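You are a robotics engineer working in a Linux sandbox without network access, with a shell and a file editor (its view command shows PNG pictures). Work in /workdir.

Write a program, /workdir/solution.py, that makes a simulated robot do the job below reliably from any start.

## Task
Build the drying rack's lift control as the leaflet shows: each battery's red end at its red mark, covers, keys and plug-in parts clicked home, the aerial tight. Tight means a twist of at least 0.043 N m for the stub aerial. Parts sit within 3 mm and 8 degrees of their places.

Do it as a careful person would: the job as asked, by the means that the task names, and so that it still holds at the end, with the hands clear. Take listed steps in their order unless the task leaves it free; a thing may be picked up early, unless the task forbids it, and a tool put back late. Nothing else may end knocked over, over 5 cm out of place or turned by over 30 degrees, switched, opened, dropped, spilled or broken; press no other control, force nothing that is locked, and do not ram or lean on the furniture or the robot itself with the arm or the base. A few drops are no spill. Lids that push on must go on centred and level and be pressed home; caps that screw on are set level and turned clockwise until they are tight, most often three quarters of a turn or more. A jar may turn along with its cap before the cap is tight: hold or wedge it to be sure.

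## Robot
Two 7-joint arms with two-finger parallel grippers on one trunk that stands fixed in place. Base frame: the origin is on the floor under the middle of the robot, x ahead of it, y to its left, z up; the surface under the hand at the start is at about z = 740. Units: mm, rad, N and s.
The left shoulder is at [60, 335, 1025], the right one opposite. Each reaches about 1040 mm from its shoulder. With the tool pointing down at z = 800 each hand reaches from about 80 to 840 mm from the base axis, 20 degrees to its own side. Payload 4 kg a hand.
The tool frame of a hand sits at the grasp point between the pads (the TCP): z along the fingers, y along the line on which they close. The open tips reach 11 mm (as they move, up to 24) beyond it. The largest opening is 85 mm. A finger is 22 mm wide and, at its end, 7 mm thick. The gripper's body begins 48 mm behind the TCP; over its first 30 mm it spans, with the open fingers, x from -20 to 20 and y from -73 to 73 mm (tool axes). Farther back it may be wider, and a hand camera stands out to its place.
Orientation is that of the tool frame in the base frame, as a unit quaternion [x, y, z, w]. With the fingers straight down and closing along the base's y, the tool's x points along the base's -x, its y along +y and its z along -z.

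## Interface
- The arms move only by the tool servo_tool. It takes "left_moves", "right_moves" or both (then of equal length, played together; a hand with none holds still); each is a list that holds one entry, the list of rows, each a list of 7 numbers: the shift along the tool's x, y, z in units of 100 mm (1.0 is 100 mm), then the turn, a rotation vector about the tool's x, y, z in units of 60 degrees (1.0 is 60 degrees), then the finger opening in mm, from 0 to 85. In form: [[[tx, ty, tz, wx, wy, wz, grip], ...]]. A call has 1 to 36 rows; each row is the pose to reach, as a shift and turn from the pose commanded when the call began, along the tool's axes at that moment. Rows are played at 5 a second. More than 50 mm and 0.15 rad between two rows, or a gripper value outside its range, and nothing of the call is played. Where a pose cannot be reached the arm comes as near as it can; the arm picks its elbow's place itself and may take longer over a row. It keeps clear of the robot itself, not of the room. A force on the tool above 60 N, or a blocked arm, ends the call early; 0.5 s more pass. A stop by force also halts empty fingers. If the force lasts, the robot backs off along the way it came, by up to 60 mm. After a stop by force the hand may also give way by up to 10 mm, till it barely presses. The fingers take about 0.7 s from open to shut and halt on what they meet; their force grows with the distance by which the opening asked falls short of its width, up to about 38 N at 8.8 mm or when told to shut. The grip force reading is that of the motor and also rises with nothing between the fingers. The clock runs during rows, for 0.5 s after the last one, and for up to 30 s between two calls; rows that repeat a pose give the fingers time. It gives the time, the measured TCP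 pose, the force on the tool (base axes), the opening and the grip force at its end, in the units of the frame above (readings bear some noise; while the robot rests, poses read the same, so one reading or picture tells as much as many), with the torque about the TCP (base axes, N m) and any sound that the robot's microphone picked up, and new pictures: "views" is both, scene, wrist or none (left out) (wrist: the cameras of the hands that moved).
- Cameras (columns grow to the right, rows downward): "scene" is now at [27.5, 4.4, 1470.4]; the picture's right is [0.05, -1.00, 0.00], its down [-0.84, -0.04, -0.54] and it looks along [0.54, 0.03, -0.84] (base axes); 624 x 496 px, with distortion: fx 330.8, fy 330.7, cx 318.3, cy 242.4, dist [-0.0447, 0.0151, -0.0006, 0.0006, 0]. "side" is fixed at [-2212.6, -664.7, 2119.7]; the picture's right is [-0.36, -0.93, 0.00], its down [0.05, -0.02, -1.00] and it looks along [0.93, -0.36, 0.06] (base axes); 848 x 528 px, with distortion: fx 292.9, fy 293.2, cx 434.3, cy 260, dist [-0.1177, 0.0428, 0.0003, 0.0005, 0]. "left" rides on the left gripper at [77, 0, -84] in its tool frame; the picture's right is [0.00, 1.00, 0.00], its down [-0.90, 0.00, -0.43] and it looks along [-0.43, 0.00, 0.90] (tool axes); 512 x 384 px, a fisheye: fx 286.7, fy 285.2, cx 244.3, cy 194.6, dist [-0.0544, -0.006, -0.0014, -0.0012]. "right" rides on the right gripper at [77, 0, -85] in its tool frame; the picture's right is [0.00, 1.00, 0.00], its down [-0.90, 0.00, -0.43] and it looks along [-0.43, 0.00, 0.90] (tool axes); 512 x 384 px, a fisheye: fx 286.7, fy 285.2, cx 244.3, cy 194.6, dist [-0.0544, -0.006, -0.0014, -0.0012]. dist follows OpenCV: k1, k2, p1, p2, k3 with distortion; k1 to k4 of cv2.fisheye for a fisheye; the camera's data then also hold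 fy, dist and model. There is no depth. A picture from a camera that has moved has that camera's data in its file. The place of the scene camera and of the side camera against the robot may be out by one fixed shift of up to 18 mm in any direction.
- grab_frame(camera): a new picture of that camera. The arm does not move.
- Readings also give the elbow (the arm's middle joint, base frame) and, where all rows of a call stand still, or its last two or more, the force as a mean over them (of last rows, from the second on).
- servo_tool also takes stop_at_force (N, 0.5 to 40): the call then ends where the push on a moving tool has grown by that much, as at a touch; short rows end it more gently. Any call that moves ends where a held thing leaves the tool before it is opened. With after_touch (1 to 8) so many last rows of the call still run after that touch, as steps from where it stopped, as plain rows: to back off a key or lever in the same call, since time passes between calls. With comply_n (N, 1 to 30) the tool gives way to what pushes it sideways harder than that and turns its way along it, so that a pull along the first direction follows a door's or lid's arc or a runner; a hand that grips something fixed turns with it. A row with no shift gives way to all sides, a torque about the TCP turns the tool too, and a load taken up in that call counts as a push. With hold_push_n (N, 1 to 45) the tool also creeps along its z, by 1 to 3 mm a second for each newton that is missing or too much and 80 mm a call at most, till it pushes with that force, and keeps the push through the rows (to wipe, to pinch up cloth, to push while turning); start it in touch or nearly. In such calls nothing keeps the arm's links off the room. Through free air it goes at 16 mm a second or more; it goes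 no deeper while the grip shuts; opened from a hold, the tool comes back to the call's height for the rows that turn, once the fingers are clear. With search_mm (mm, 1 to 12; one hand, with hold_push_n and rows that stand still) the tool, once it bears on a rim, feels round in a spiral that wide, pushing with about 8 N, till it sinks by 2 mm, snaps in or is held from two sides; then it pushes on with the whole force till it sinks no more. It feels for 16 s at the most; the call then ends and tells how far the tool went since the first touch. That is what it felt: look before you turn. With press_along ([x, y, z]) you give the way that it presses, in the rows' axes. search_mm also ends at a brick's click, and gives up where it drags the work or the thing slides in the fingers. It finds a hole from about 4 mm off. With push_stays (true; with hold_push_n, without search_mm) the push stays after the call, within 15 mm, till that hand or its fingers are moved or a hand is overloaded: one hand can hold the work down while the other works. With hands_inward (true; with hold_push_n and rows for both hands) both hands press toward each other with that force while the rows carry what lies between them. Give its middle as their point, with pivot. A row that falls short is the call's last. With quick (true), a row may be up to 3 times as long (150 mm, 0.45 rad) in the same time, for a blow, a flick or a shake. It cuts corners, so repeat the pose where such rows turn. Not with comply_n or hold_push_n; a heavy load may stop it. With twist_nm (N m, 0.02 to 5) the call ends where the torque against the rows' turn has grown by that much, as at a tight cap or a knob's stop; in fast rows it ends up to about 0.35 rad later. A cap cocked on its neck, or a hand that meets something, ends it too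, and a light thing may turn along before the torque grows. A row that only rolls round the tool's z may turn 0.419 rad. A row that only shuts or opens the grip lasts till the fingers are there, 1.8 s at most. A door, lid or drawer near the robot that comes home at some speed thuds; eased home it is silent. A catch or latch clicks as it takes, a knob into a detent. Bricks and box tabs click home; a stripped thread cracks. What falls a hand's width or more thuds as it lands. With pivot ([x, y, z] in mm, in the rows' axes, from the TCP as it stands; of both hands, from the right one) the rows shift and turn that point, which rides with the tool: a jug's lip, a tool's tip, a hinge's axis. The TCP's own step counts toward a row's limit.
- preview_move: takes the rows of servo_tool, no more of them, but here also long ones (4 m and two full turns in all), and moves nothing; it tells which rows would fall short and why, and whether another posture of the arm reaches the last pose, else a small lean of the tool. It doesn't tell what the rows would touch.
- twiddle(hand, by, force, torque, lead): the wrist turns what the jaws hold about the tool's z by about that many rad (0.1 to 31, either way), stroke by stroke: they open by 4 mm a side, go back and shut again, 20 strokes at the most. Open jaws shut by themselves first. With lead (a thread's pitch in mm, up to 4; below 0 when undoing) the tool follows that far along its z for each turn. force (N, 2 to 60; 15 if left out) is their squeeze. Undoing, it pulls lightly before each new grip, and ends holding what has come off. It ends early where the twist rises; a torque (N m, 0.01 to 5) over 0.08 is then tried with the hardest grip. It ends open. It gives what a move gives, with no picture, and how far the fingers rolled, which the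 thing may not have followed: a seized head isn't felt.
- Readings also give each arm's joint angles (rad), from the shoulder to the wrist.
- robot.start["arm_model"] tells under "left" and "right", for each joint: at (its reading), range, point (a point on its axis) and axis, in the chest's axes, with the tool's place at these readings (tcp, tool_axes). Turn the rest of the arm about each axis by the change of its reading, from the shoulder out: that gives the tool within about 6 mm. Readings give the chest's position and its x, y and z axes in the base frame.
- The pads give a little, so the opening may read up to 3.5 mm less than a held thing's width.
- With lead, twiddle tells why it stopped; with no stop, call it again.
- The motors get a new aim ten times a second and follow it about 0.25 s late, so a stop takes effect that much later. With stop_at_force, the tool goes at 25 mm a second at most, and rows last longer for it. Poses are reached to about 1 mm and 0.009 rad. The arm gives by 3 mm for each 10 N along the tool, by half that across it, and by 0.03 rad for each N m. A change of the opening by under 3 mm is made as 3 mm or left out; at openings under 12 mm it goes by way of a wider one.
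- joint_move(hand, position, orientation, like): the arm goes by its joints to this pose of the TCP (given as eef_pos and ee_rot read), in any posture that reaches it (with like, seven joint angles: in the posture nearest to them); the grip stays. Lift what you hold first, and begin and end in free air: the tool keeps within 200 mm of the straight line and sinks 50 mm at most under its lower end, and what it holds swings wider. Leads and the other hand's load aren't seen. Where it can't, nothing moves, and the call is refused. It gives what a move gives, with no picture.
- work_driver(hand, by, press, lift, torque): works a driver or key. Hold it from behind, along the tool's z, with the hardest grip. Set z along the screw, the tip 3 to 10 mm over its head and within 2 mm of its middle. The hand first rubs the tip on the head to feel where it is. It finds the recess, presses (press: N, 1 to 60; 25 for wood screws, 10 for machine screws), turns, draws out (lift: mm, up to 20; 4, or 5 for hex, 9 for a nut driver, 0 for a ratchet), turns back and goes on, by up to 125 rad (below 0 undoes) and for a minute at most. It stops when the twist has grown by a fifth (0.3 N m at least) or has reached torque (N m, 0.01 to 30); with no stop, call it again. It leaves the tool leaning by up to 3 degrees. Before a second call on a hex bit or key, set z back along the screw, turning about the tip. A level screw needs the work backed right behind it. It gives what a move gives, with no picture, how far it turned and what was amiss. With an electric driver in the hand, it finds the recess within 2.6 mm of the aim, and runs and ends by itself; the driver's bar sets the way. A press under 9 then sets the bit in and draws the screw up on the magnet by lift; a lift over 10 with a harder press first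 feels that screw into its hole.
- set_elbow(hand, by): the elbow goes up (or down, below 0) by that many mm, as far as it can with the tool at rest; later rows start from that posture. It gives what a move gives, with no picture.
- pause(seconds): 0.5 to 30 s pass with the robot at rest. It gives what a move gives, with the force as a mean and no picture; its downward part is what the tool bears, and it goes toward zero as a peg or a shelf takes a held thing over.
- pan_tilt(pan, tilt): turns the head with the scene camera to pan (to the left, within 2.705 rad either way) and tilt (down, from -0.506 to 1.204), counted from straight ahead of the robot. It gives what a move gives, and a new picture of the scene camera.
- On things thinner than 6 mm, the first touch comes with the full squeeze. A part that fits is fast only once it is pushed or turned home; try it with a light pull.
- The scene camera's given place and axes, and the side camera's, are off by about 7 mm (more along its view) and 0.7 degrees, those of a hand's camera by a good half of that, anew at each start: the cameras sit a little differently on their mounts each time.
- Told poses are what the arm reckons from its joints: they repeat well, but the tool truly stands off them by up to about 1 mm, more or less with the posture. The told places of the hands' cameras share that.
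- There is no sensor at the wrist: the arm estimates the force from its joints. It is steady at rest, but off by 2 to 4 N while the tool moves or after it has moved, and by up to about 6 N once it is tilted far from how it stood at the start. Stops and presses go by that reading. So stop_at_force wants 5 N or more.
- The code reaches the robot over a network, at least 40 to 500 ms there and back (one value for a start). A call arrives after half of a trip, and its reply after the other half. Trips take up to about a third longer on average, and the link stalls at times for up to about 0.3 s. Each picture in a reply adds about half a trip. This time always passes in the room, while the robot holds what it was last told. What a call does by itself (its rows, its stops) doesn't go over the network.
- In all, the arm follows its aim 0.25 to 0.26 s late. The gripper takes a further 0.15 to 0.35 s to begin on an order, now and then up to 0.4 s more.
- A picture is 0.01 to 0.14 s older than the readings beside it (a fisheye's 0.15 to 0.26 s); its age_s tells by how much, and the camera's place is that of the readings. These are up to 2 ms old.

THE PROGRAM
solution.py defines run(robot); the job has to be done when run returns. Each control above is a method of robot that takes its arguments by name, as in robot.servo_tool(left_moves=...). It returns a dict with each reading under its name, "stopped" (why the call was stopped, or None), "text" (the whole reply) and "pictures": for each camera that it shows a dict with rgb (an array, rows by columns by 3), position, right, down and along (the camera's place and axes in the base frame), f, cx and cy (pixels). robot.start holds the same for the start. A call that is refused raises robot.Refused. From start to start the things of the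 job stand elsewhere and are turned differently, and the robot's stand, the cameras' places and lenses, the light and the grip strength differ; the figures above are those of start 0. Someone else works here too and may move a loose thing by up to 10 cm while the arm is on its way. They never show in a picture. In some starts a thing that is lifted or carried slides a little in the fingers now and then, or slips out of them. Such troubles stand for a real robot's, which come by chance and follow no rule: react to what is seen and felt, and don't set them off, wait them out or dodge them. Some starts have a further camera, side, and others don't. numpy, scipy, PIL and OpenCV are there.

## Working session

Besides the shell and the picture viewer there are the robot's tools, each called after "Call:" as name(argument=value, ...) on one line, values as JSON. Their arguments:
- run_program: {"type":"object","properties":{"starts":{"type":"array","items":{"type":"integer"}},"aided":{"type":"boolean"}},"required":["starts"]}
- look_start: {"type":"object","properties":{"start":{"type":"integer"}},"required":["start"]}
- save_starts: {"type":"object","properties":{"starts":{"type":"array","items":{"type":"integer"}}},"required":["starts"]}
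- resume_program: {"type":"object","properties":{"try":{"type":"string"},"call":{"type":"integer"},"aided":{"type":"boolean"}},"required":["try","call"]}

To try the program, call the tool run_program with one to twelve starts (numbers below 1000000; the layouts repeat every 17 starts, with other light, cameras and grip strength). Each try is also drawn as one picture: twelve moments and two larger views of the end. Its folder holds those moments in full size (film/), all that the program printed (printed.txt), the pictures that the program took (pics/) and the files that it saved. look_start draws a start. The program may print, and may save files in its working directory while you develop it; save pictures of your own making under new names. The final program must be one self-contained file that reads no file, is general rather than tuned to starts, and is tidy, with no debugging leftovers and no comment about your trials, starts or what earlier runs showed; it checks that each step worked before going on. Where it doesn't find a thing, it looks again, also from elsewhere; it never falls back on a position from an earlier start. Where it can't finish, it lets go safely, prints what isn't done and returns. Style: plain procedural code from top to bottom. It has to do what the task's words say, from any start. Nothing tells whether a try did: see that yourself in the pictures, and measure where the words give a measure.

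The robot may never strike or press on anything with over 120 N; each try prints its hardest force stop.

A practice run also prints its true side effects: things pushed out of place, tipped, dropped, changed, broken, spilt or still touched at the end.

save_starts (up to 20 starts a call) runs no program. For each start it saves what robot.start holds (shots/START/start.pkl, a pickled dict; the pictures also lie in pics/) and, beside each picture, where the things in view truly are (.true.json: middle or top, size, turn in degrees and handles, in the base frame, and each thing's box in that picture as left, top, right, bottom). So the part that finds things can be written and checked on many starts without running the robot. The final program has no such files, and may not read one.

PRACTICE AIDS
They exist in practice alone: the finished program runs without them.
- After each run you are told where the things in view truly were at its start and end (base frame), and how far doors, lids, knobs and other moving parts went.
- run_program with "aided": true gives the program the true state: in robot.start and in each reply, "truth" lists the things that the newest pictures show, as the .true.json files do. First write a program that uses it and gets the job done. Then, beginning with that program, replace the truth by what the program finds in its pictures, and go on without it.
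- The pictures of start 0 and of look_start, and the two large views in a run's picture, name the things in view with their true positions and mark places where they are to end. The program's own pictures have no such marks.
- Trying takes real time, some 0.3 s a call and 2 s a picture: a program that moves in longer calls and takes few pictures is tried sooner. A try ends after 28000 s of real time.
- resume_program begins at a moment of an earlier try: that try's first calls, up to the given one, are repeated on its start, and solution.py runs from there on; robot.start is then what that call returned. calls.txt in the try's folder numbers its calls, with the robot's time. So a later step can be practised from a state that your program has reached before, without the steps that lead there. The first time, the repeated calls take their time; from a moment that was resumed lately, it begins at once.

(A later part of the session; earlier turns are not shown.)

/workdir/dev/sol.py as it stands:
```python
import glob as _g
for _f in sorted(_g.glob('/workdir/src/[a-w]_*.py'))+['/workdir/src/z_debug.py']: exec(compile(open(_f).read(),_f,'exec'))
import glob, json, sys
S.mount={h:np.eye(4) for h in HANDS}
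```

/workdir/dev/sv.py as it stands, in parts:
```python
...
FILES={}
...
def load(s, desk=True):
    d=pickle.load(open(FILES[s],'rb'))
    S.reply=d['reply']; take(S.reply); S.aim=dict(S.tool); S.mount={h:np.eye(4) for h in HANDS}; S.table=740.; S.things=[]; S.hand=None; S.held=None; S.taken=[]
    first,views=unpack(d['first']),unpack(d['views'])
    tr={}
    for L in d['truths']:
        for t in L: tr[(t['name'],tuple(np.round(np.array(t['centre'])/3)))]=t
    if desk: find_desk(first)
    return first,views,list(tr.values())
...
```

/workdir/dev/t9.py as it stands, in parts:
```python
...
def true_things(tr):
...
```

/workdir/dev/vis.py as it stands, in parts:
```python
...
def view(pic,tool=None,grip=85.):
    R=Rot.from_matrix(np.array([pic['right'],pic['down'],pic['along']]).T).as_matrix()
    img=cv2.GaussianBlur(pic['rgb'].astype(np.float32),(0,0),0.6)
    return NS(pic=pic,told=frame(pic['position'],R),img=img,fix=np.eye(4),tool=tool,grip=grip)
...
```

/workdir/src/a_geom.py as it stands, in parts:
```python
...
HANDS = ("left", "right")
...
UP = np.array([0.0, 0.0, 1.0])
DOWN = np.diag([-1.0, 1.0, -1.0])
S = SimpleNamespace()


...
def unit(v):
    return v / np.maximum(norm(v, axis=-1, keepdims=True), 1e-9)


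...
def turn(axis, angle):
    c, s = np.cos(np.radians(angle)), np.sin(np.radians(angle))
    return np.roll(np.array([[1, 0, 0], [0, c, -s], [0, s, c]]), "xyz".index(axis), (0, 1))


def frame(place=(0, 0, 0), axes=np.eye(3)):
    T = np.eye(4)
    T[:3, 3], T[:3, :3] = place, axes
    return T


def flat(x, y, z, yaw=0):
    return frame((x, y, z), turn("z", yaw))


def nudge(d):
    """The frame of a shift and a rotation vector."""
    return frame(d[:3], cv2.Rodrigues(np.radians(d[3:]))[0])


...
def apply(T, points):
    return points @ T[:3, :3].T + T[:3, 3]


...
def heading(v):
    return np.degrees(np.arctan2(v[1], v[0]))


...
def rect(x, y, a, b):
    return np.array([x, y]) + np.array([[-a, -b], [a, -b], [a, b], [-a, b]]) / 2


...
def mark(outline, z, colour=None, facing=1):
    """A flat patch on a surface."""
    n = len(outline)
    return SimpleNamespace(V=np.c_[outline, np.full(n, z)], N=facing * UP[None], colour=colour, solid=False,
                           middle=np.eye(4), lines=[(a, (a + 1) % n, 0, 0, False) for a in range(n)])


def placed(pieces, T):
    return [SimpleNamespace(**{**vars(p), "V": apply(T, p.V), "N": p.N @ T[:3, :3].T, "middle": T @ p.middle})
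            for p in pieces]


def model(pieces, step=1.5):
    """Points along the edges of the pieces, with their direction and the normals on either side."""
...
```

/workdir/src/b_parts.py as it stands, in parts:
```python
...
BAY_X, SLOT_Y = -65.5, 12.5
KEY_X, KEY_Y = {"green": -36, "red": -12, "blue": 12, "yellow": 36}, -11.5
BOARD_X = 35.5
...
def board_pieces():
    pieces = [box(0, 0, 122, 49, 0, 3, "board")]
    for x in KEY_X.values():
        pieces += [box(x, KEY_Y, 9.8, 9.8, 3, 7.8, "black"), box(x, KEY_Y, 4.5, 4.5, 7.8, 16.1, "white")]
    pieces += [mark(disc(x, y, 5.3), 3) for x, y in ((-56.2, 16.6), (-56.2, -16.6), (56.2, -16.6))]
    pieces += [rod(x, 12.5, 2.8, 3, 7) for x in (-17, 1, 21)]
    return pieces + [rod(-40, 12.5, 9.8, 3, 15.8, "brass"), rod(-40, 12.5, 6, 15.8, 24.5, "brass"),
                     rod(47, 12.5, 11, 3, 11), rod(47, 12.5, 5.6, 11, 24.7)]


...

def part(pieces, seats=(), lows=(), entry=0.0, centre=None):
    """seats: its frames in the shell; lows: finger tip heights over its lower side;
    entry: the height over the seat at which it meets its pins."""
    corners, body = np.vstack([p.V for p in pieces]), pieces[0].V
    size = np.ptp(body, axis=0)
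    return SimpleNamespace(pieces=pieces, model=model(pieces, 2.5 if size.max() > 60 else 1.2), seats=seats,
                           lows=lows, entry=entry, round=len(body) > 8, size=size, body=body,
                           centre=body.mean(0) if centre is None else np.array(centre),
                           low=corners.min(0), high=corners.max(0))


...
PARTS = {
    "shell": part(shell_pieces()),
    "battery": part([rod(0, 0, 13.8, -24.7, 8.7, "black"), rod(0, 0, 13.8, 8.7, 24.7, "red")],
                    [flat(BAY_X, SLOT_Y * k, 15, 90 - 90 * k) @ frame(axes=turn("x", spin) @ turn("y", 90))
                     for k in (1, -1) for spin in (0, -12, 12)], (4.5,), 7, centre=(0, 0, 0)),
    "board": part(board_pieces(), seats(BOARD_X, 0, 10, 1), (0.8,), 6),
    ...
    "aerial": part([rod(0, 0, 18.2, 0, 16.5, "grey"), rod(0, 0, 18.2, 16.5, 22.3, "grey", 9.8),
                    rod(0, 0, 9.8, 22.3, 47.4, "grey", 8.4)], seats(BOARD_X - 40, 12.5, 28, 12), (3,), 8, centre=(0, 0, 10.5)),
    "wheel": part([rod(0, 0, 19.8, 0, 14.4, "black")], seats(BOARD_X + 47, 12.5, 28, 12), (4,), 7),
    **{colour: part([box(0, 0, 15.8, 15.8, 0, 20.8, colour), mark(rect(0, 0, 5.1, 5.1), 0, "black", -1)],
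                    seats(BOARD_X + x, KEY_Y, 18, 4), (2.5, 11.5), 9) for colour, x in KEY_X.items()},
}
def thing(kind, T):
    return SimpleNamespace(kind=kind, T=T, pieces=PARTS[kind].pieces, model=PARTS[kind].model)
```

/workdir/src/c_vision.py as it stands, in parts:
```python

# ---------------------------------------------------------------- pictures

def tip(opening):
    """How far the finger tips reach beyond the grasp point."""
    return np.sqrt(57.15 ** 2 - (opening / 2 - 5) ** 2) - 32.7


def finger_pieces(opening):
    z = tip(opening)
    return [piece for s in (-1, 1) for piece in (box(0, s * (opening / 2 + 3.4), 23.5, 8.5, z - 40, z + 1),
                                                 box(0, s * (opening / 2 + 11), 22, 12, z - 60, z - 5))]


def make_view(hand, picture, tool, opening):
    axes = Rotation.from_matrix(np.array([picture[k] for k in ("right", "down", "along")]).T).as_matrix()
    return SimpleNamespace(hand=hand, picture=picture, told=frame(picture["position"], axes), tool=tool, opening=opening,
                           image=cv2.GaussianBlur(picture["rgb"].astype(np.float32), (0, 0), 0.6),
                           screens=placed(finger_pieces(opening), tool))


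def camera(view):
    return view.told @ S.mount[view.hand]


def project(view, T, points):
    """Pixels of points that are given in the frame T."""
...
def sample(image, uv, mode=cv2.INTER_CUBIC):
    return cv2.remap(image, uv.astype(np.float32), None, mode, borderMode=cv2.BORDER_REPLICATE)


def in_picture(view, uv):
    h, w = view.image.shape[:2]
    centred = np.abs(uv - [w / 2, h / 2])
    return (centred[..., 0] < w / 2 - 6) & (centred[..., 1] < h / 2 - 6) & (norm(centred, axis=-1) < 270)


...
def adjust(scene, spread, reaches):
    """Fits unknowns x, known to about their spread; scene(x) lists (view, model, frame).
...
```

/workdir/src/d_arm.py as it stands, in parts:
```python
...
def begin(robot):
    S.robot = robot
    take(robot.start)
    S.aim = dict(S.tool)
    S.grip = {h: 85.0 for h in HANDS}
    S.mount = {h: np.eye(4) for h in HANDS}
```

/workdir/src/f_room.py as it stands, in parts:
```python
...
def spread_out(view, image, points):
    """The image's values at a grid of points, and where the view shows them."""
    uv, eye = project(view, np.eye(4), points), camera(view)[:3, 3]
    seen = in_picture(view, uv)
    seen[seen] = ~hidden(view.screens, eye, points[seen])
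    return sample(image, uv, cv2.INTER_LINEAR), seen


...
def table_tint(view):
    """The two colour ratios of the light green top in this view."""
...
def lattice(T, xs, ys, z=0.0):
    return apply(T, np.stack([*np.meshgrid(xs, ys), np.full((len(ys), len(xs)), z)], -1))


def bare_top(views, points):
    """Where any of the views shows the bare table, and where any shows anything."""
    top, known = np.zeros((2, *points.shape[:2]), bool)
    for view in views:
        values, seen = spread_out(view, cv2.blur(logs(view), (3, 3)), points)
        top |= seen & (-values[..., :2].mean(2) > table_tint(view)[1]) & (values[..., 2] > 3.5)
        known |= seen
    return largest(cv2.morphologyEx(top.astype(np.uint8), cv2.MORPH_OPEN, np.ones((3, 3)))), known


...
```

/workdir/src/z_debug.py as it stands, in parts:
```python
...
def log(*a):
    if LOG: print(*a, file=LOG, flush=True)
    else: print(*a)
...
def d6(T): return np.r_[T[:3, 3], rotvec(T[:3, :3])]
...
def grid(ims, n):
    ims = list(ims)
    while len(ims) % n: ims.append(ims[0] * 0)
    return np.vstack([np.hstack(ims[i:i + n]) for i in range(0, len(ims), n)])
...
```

View /workdir/pics/v.png

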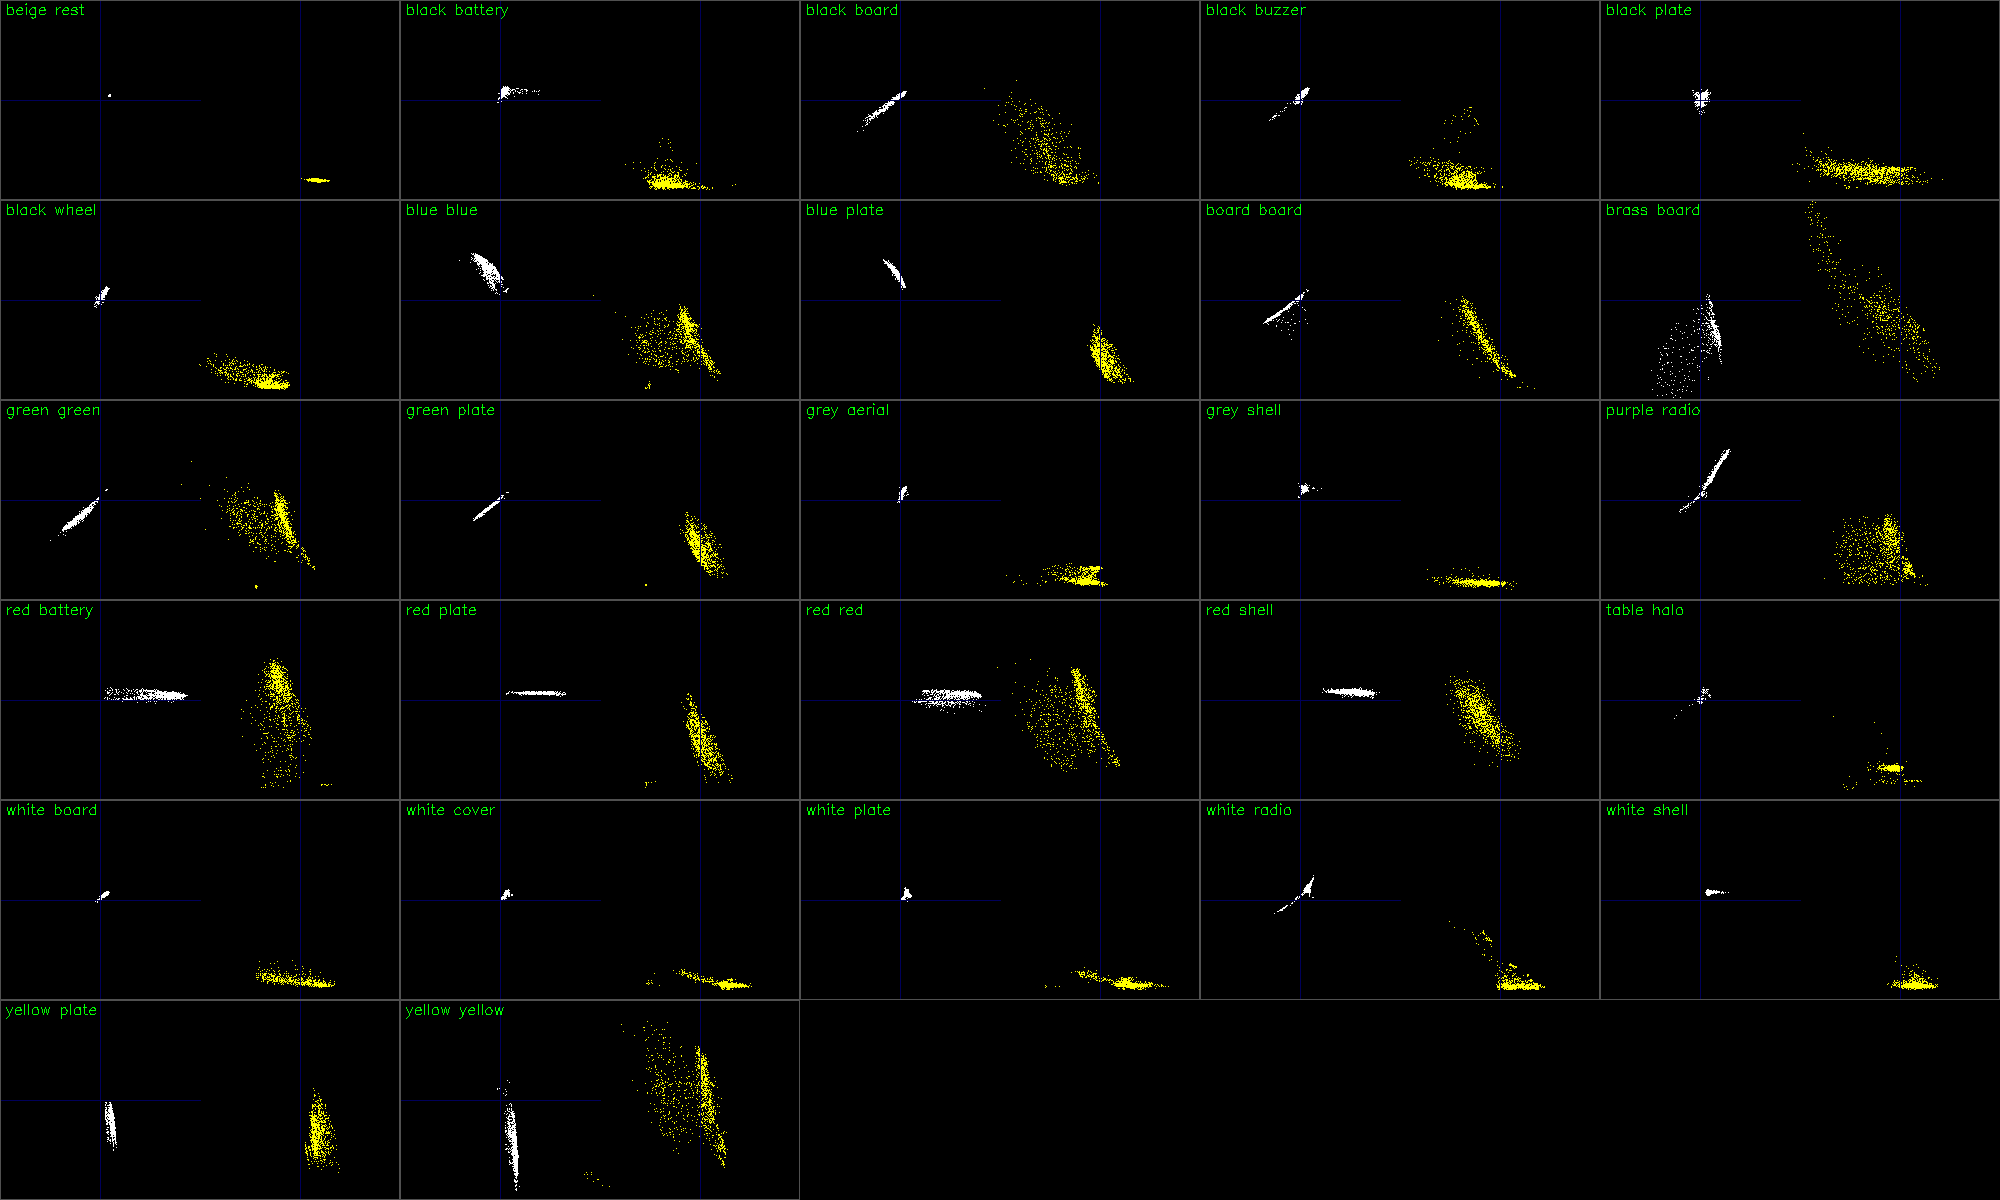

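```bash
cd /workdir/dev; cat > t13.py <<'E'
from sv import *
for s in FILES:
    first,views,tr=load(s,False)
    for h in HANDS:
        A=np.array([[*table_tint(v)[0],table_tint(v)[1]] for v in first+views if v.hand==h]); print(s,h[0],A[0],'dev',np.abs(A-A[0]).max(0).round(3),end='   ')
    print()
E
python3 t13.py
```

```text
0 l [-0.18 -0.16  0.11] dev [0. 0. 0.]   0 r [-0.15 -0.18  0.1 ] dev [0.   0.01 0.  ]   
12 l [-0.1  -0.17  0.06] dev [0.02 0.01 0.02]   12 r [-0.15 -0.18  0.09] dev [0.01 0.01 0.01]   
3 l [-0.16 -0.11  0.07] dev [0.   0.   0.01]   3 r [-0.22 -0.06  0.08] dev [0.   0.01 0.  ]   
5 l [-0.2  -0.13  0.1 ] dev [0. 0. 0.]   5 r [-0.12 -0.19  0.09] dev [0.   0.01 0.  ]   
18 l [-0.12 -0.16  0.08] dev [0.   0.   0.01]   18 r [-0.13 -0.16  0.08] dev [0.01 0.01 0.01]   
19 l [-0.16 -0.15  0.09] dev [0.   0.   0.01]   19 r [-0.18 -0.15  0.09] dev [0.   0.01 0.01]   
21 l [-0.19 -0.09  0.08] dev [0.01 0.   0.01]   21 r [-0.18 -0.1   0.08] dev [0.01 0.01 0.  ]   
23 l [-0.17 -0.15  0.09] dev [0. 0. 0.]   23 r [-0.16 -0.16  0.09] dev [0.   0.01 0.  ]   
24 l [-0.1  -0.15  0.06] dev [0.   0.   0.01]   24 r [-0.14 -0.14  0.09] dev [0.04 0.   0.01]   
25 l [-0.12 -0.16  0.07] dev [0.02 0.   0.01]   25 r [-0.13 -0.15  0.08] dev [0.03 0.01 0.02]   
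26 l [-0.19 -0.09  0.08] dev [0.01 0.   0.  ]   26 r [-0.17 -0.09  0.07] dev [0.01 0.01 0.  ]   
27 l [-0.15 -0.12  0.08] dev [0.01 0.   0.  ]   27 r [-0.16 -0.11  0.07] dev [0.04 0.01 0.01]   
28 l [-0.12 -0.14  0.07] dev [0. 0. 0.]   28 r [-0.11 -0.16  0.07] dev [0.04 0.01 0.02]   
30 l [-0.13 -0.22  0.11] dev [0.04 0.01 0.02]   30 r [-0.14 -0.19  0.1 ] dev [0.04 0.01 0.02]   
31 l [-0.11 -0.13  0.06] dev [0.   0.   0.01]   31 r [-0.09 -0.16  0.06] dev [0.   0.01 0.  ]   
32 l [-0.15 -0.14  0.09] dev [0. 0. 0.]   32 r [-0.12 -0.19  0.09] dev [0.01 0.01 0.  ]   
33 l [-0.14 -0.16  0.09] dev [0. 0. 0.]   33 r [-0.09 -0.21  0.09] dev [0.   0.01 0.  ]   
```

```bash
cd /workdir; python3 - <<'E'
import re
a=open('src/a_geom.py').read()
a=a.replace('''S = SimpleNamespace()
''','''S = SimpleNamespace()
''')
open('src/a_geom.py','w').write(a)
b=open('src/b_parts.py').read()
b=b.replace('"board")]\n    for x in KEY_X','"green")]\n    for x in KEY_X').replace('"brass"','"yellow"')
open('src/b_parts.py','w').write(b)

c=open('src/c_vision.py').read()
c=c.replace('''def make_view(hand, picture, tool, opening):
    axes = Rotation.from_matrix(np.array([picture[k] for k in ("right", "down", "along")]).T).as_matrix()
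    return SimpleNamespace(hand=hand, picture=picture, told=frame(picture["position"], axes), tool=tool, opening=opening,
                           image=cv2.GaussianBlur(picture["rgb"].astype(np.float32), (0, 0), 0.6),
                           screens=placed(finger_pieces(opening), tool))
''','''def finger_faces(opening):
    """The light sides of the two finger tips, which face the camera."""
    faces = [mark(rect(19.8 - tip(opening), s * (opening / 2 + 4.5), 34.5, 5.2), 10.5) for s in (-1, 1)]
    return model(placed(faces, frame(axes=turn("y", 90))), 1.0)


def table_tint(logs):
    """The two colour ratios of the light green top, which is the commonest green thing in view."""
    tints = logs[logs[..., 2] > 4, :2]
    green, level = -tints.mean(1), 0.1
    for _ in range(8):
        level = (np.percentile(green, 10) + np.median(green[green >= min(level, green.max())])) / 2
    return np.median(tints[green >= level], 0)


def hues(hand, image):
    """Per pixel the logarithms of red / green, blue / green and brightness, less those of the table nearby."""
    r, g, b = np.log(image + 4).transpose(2, 0, 1)
    logs = np.dstack([r - g, b - g, (r + g + b) / 3])
    smooth = cv2.blur(logs, (5, 5))
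    if hand not in S.tint:
        S.tint[hand] = table_tint(smooth)
    tint = S.tint[hand]
    for reach in (0.07, 0.05):
        bare = (norm(smooth[..., :2] - tint, axis=2) < reach) & (smooth[..., 2] > 3.6)
        tint = np.median(smooth[bare, :2], 0) if bare.any() else tint
    bare = cv2.erode(bare.astype(np.float32), np.ones((5, 5)))[..., None] + 1e-6
    small = cv2.resize(np.dstack([logs * bare, bare]), None, fx=0.25, fy=0.25, interpolation=cv2.INTER_AREA)
    near = sum(cv2.GaussianBlur(small, (0, 0), width) * weight for width, weight in ((2.5, 1), (8, 0.02), (30, 0.0004)))
    return logs - cv2.resize(near[..., :3] / near[..., 3:], logs.shape[1::-1])


def odds(values):
    """Per pixel and colour, from 0 to 1, how well that colour fits."""
    fits = []
    for dull, glossy, width in COLOURS.values():
        scale = np.float32([1 / width, 1 / width, 0.3 / width])
        line, off = np.float32(np.subtract(glossy, dull)) * scale, (values - np.float32(dull)) * scale
        off -= np.clip(off @ line / (line @ line), 0, 1)[..., None] * line
        fits.append(1 / (1 + (off ** 2).sum(-1) / 2) ** 2)
    return dict(zip(COLOURS, fits / np.maximum(np.max(fits, 0), 0.05)))


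def make_view(hand, picture, tool, opening):
    axes = Rotation.from_matrix(np.array([picture[k] for k in ("right", "down", "along")]).T).as_matrix()
    image = cv2.GaussianBlur(picture["rgb"].astype(np.float32), (0, 0), 0.6)
    return SimpleNamespace(hand=hand, picture=picture, told=frame(picture["position"], axes), tool=tool, opening=opening,
                           image=image, odds=odds(hues(hand, image)), screens=placed(finger_pieces(opening), tool))
''')
c=c.replace('''# ---------------------------------------------------------------- pictures
''','''# ---------------------------------------------------------------- pictures

# Each colour runs from its dull to its glossy look (see hues), and has a width.
COLOURS = {
    "table": ((0, 0, -0.25), (0, 0, 0.05), 0.03),
    "beige": ((0.16, 0.08, 0.1), (0.16, 0.08, 0.5), 0.025),
    "white": ((0.1, 0.11, 0.2), (0.13, 0.14, 1.1), 0.03),
    "grey": ((0.07, 0.19, -0.6), (0.08, 0.2, -0.05), 0.035),
    "black": ((0.03, 0.05, -1.5), (0.1, 0.16, -0.55), 0.05),
    "red": ((1.3, 0.06, -0.8), (0.5, 0.12, 0.05), 0.09),
    "green": ((-0.55, -0.42, -0.9), (-0.17, -0.11, -0.15), 0.06),
    "blue": ((-0.38, 0.7, -0.7), (-0.07, 0.36, 0.1), 0.08),
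    "yellow": ((0.28, -1.15, -0.5), (0.17, -0.3, 0.4), 0.08),
    "purple": ((0.44, 0.76, -0.5), (0.21, 0.37, 0), 0.06),
}

''')
open('src/c_vision.py','w').write(c)

f=open('src/f_room.py').read()
f=re.sub(r'def logs\(view\):.*?\n\n\n','',f,count=1,flags=re.S)
f=re.sub(r'def table_tint\(view\):.*?\n\n\n','',f,count=1,flags=re.S)
f=f.replace('''        values, seen = spread_out(view, cv2.blur(logs(view), (3, 3)), points)
        top |= seen & (-values[..., :2].mean(2) > table_tint(view)[1]) & (values[..., 2] > 3.5)
''','''        values, seen = spread_out(view, view.odds["table"], points)
        top |= seen & (values > 0.7)
''')
open('src/f_room.py','w').write(f)
d=open('src/d_arm.py').read()
d=d.replace('''    S.mount = {h: np.eye(4) for h in HANDS}
''','''    S.mount = {h: np.eye(4) for h in HANDS}
    S.tint = {}
''')
open('src/d_arm.py','w').write(d)
s=open('dev/sv.py').read()
s=s.replace("S.taken=[]\n","S.taken=[]; S.tint={}\n")
open('dev/sv.py','w').write(s)
E
cd dev; cat > t14.py <<'E'
from sv import *
PAL=dict(table=(90,90,90),beige=(140,200,230),white=(255,255,255),grey=(170,130,130),black=(0,0,0),red=(0,0,255),green=(0,200,0),blue=(255,80,0),yellow=(0,230,255),purple=(255,0,200))
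def colourize(o): return np.clip(sum(o[c][...,None]**2*np.array(PAL[c]) for c in PAL)/(sum(o[c]**2 for c in PAL)+1e-6)[...,None],0,255).astype(np.uint8)
if __name__=='__main__':
  ims=[]
  for s,k in ((0,1),(3,2),(25,1),(31,0),(32,3),(26,1),(12,5),(27,7),(30,2),(28,8),(24,6),(33,4)):
    t0=time.time(); first,views,tr=load(s); print(s,d6(S.desk),S.ends,S.foot,time.time()-t0); ims.append(colourize(views[k].odds))
  cv2.imwrite('/workdir/pics/v.jpg',grid(ims,4))
E
python3 t14.py
```

```text
0 [140. 140. 740.   0.   0. -45.] [  96.17 1159.66] 319.61226509631956 1.8229541778564453
3 [300.   0. 740.   0.   0. -90.] [-308.  692.] 324.0 1.6286685466766357
25 [164.72 170.57 740.     0.     0.   -44.  ] [ 152.02 1124.29] 318.53133916709874 1.6877999305725098
31 [140. 140. 740.   0.   0. -45.] [ 104.65 1162.48] 316.78383797157335 1.7541742324829102
32 [172. 172. 740.   0.   0. -45.] [ 149.91 1120.06] 316.78383797157335 1.6976096630096436
26 [248. 248. 740.   0.   0. -45.] [  48.08 1083.29] 325.26911934581193 1.7050960063934326
12 [208. 208. 740.   0.   0. -45.] [ 155.56 1145.51] 316.7838379715733 1.7325091361999512
27 [198.23 205.28 740.     0.     0.   -44.  ] [  60.19 1135.69] 321.9267169052842 1.8755221366882324
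30 [176. 176. 740.   0.   0. -45.] [  56.57 1071.97] 313.95541084682714 1.8894951343536377
28 [104. 104. 740.   0.   0. -45.] [ 147.08 1207.74] 319.61226509631945 1.7462365627288818
24 [178. 178. 740.   0.   0. -45.] [  96.17 1176.63] 322.44069222106566 1.7731475830078125
33 [174. 174. 740.   0.   0. -45.] [  96.17 1152.01] 319.61226509631956 1.7248108386993408
```

View /workdir/pics/v.jpg

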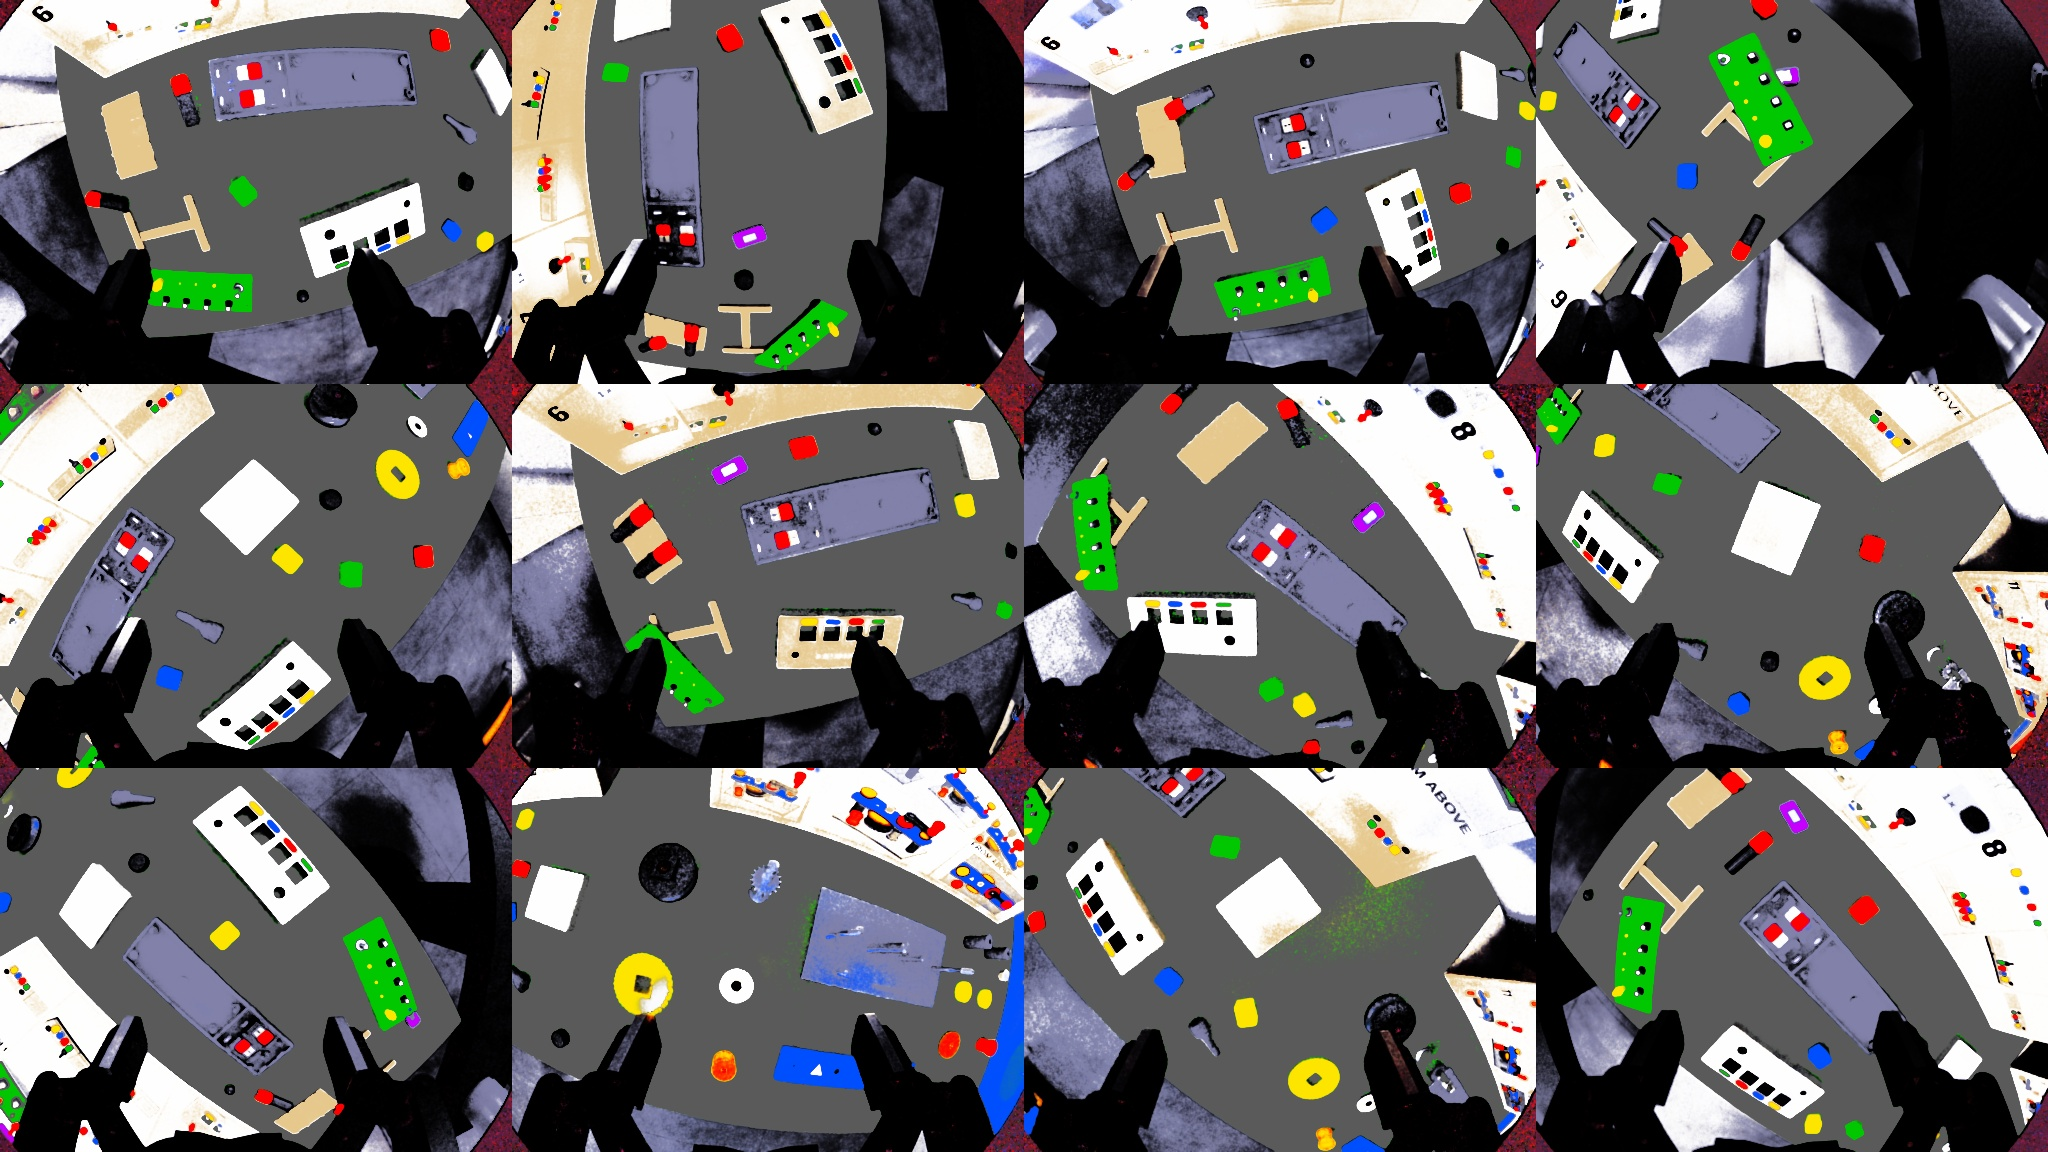

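```bash
cd /workdir; python3 - <<'E'
c=open('src/c_vision.py').read()
c=c.replace('''"white": ((0.1, 0.11, 0.2), (0.13, 0.14, 1.1), 0.03),''','''"white": ((0.11, 0.11, 0.2), (0.14, 0.13, 1.1), 0.04),''')
c=c.replace('''    "purple":''','''    "orange": ((0.95, -0.75, -0.6), (0.55, -0.35, 0.1), 0.08),
    "purple":''')
open('src/c_vision.py','w').write(c)
E
cat > src/g_find.py <<'E'


# ---------------------------------------------------------------- finding the parts

CELL = 2.0


def align(views):
    """Rough camera mounts: those with which the pictures agree best about what lies on the table."""
    points = lattice(S.desk, np.arange(S.ends[0] + 10, S.ends[1] - 10, 4), np.arange(10, S.foot - 20, 4), 9)
    x, spread = np.zeros(12), np.array([4, 4, 4, 0.4, 0.4, 0.4] * 2)
    seen = np.array([cv2.erode(np.uint8(spread_out(view, view.image, points)[1]), np.ones((7, 7)))
                     & (norm(points - camera(view)[:3, 3], axis=2) < 350) for view in views])

    def misses(x, images):
        S.mount = {hand: nudge(d) for hand, d in zip(HANDS, (x * spread).reshape(2, 6))}
        values = np.array([sample(image, project(view, np.eye(4), points)) for view, image in zip(views, images)])
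        return np.r_[(values - (values * seen).sum(0) / np.maximum(seen.sum(0), 1))[seen > 0], x]

    for blur in (8, 8, 5, 5, 3, 3, 2):
        images = [cv2.GaussianBlur(view.odds["table"], (0, 0), blur) for view in views]
        miss = misses(x, images)
        J = np.array([(misses(x + dx, images) - miss) / 0.2 for dx in 0.2 * np.eye(12)]).T
        x -= np.linalg.lstsq(J, miss, rcond=None)[0]
    misses(x, images)


def calibrate(views, things):
    """Exact camera mounts, from the edges of the fingers and of things that lie flat on the table."""
    before = dict(S.mount)
    pairs = [(view, k) for k, item in enumerate(things) for view in views_of(views, item.T)]
    fingers = [(SimpleNamespace(**{**vars(view), "screens": []}), finger_faces(view.opening), view.tool) for view in views]

    def scene(x):
        S.mount = {hand: before[hand] @ nudge(d) for hand, d in zip(HANDS, x[:12].reshape(2, 6))}
        frames = [flat(*item.T[:3, 3] + [dx, dy, 0], yaw) @ frame(axes=item.T[:3, :3])
                  for item, (dx, dy, yaw) in zip(things, x[12:].reshape(-1, 3))]
        return [(view, things[k].model, frames[k]) for view, k in pairs] + fingers

    scene(adjust(scene, [6, 6, 6, 1, 1, 1] * 2 + [4, 4, 4] * len(things), (6, 5, 4, 3, 2, 2))[0])


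def views_of(views, T):
    """The nearest of the views that show the place."""
    views = [view for view in views if in_picture(view, project(view, T, np.zeros(3)))]
    away = [norm(camera(view)[:3, 3] - T[:3, 3]) for view in views]
    return [view for view, d in zip(views, away) if d < min(away) + 110]


def paint(pieces, eye, size, cell):
    """Masks by colour of the pieces, as the eye sees them against the plane z = 0 around the origin."""
    image = np.zeros((size, size), np.uint8)
    for p in sorted(pieces, key=lambda p: p.V[:, 2].max() + 0.01 * (not p.solid)):
        if p.colour and (p.solid or p.N[0] @ (eye - p.V[0]) > 0):
            xy = eye[:2] + (p.V[:, :2] - eye[:2]) * eye[2] / (eye[2] - p.V[:, 2:])
            hull = cv2.convexHull(np.int32(16 * (xy / cell + size // 2)))
            cv2.fillConvexPoly(image, hull, list(COLOURS).index(p.colour), shift=4)
    masks = {colour: image == k for k, colour in enumerate(COLOURS) if (image == k).any()}
    masks["table"] &= cv2.dilate(image, cv2.getStructuringElement(cv2.MORPH_ELLIPSE, (2 * round(5 / cell) + 1,) * 2)) > 0
    return masks


def blend(means, masks):
    """One score from 0 to 1, out of how well each colour's mask was met."""
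    weights = {colour: masks[colour].sum() ** 0.35 for colour in means}
    return np.exp(sum(w * np.log(np.maximum(means[c], 0) + 0.03) for c, w in weights.items()) / sum(weights.values()))


def plan_view(views, points):
    """The colours' odds at the points, most of all from the views that look straight down on them."""
    total, weights = 0, 1e-6
    for view in views:
        values, seen = zip(*[spread_out(view, image, points) for image in view.odds.values()])
        weight = seen[0] * np.maximum(unit(camera(view)[:3, 3] - points)[..., 2], 0) ** 10
        total, weights = total + np.array(values) * weight, weights + weight
    return dict(zip(COLOURS, np.float32(total / weights)))


def resting(kind, axes):
    """The frame of a part that lies on z = 0 with these axes, over the origin."""
    p = PARTS[kind]
    return frame(-axes @ p.centre * [1, 1, 0] - UP * min((piece.V @ axes[2]).min() for piece in p.pieces), axes)


def matches(item, maps, points, count):
    """The places where the thing's look from above fits the maps best."""
    found = []
    for axes in PARTS[item.kind].lies:
        T = resting(item.kind, axes)
        radius = max(norm(p.V[:, :2], axis=1).max() for p in placed(item.pieces, T))
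        yaws = np.arange(0, 360, 15 if radius < 30 else 4)
        best, turned = np.zeros((2, *points.shape[:2]))
        for yaw in yaws:
            masks = paint(placed(item.pieces, flat(0, 0, 0, yaw) @ T), UP * 1e5, 2 * int(radius / CELL) + 9, CELL)
            score = blend({c: cv2.filter2D(maps[c], -1, np.float32(m / m.sum())) for c, m in masks.items()}, masks)
            best, turned = np.maximum(best, score), np.where(score > best, yaw, turned)
        for _ in range(count):
            k = np.unravel_index(best.argmax(), best.shape)
            found.append((best[k], flat(*points[k][:2], S.table, turned[k] + heading(S.desk[:, 0])) @ T))
            best[norm(points - points[k], axis=2) < radius] = 0
    return sorted(found, key=lambda match: -match[0])[:count]
E
python3 - <<'E'
b=open('/workdir/src/b_parts.py').read()
b=b.replace('def part(pieces, seats=(), lows=(), entry=0.0, centre=None):','def part(pieces, seats=(), lows=(), entry=0.0, centre=None, tilts=(0,)):')
b=b.replace('''    entry: the height over the seat at which it meets its pins."""''','''    entry: the height over the seat at which it meets its pins; tilts: the ways it can lie."""''')
b=b.replace('''                           low=corners.min(0), high=corners.max(0))''','''                           low=corners.min(0), high=corners.max(0), lies=[turn("y", tilt) for tilt in tilts])''')
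b=b.replace("7, centre=(0, 0, 0)),","7, (0, 0, 0), (90,)),").replace("8, centre=(0, 0, 10.5)),","8, (0, 0, 10.5), (99, 0)),").replace("(2.5, 11.5), 9)","(2.5, 11.5), 9, tilts=(90, 0))")
open('/workdir/src/b_parts.py','w').write(b)
E
cd dev; cat > t15.py <<'E'
from t9 import true_things
from t14 import *
from sol import align
ORDER=("shell","plate","cover","board","battery","aerial","radio","green","red","blue","yellow","wheel","buzzer")
for s in map(int,sys.argv[1:]):
    first,views,tr=load(s); L=true_things(tr); t0=time.time(); align(views); t1=time.time()
    points=lattice(S.desk,np.arange(S.ends[0]-20,S.ends[1],CELL),np.arange(-10,S.wall,CELL),10)
    maps=plan_view(views,points); t2=time.time(); cv2.imwrite('/workdir/pics/v.jpg',cv2.resize(colourize(maps)[::-1],None,fx=3,fy=3)); maps['table']=np.maximum(maps['table'],maps['beige']*.8)
    out=[]
    for kind in ORDER:
        M=matches(thing(kind,np.eye(4)),maps,points,3)
        err=[min([norm(apply(T,PARTS[kind].centre)[:2]-apply(t.T,PARTS[kind].centre)[:2]) for t in L if t.kind==kind]+[999]) for _,T in M]
        out.append(kind[:4]+' '+'/'.join('%.2f%s'%(q,'*' if e<9 else '') for (q,T),e in zip(M,err)))
    print(s,'%.1f %.1f %.1f'%(t1-t0,t2-t1,time.time()-t2),' '.join(out))
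E
python3 t15.py 0 3 25 31
```

```text
0 1.2 4.7 14.6 shel 0.90*/0.54/0.51 plat 0.67*/0.37/0.34 cove 0.88*/0.77/0.76 boar 0.58*/0.31/0.29 batt 0.88*/0.85*/0.59 aeri 0.86*/0.79*/0.77 radi 0.69*/0.39/0.37 gree 0.85*/0.80/0.79 red 0.85/0.83/0.81* blue 0.80*/0.80*/0.74 yell 0.72/0.71/0.70* whee 0.89*/0.82/0.82 buzz 0.88*/0.82/0.79
3 1.0 3.8 14.0 shel 0.93*/0.54/0.53 plat 0.72*/0.38/0.36 cove 0.88*/0.82/0.82 boar 0.57*/0.35/0.32 batt 0.84*/0.81*/0.57 aeri 0.88/0.84*/0.77* radi 0.74*/0.36/0.36 gree 0.82*/0.78*/0.77* red 0.77/0.77/0.76* blue 0.82*/0.75*/0.75* yell 0.75*/0.75/0.71* whee 0.92*/0.83/0.83 buzz 0.79/0.74/0.70
25 1.2 4.5 13.4 shel 0.90*/0.58/0.53 plat 0.60*/0.36/0.34 cove 0.91*/0.81/0.81 boar 0.63*/0.34/0.33 batt 0.80*/0.72*/0.57 aeri 0.90*/0.80/0.78 radi 0.40/0.38/0.36 gree 0.86*/0.77*/0.75* red 0.80/0.80*/0.78 blue 0.79*/0.74/0.74 yell 0.80*/0.77*/0.74* whee 0.83*/0.82/0.72 buzz 0.92*/0.79/0.77
31 1.2 5.1 14.7 shel 0.91*/0.52/0.51 plat 0.62*/0.36/0.33 cove 0.90*/0.79/0.79 boar 0.66*/0.33/0.30 batt 0.89*/0.72*/0.55 aeri 0.78/0.77/0.75 radi 0.53*/0.37/0.37 gree 0.82*/0.79/0.78 red 0.81/0.78/0.72 blue 0.81*/0.77*/0.75 yell 0.78*/0.74*/0.72 whee 0.91*/0.82/0.81 buzz 0.88*/0.84/0.76
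```

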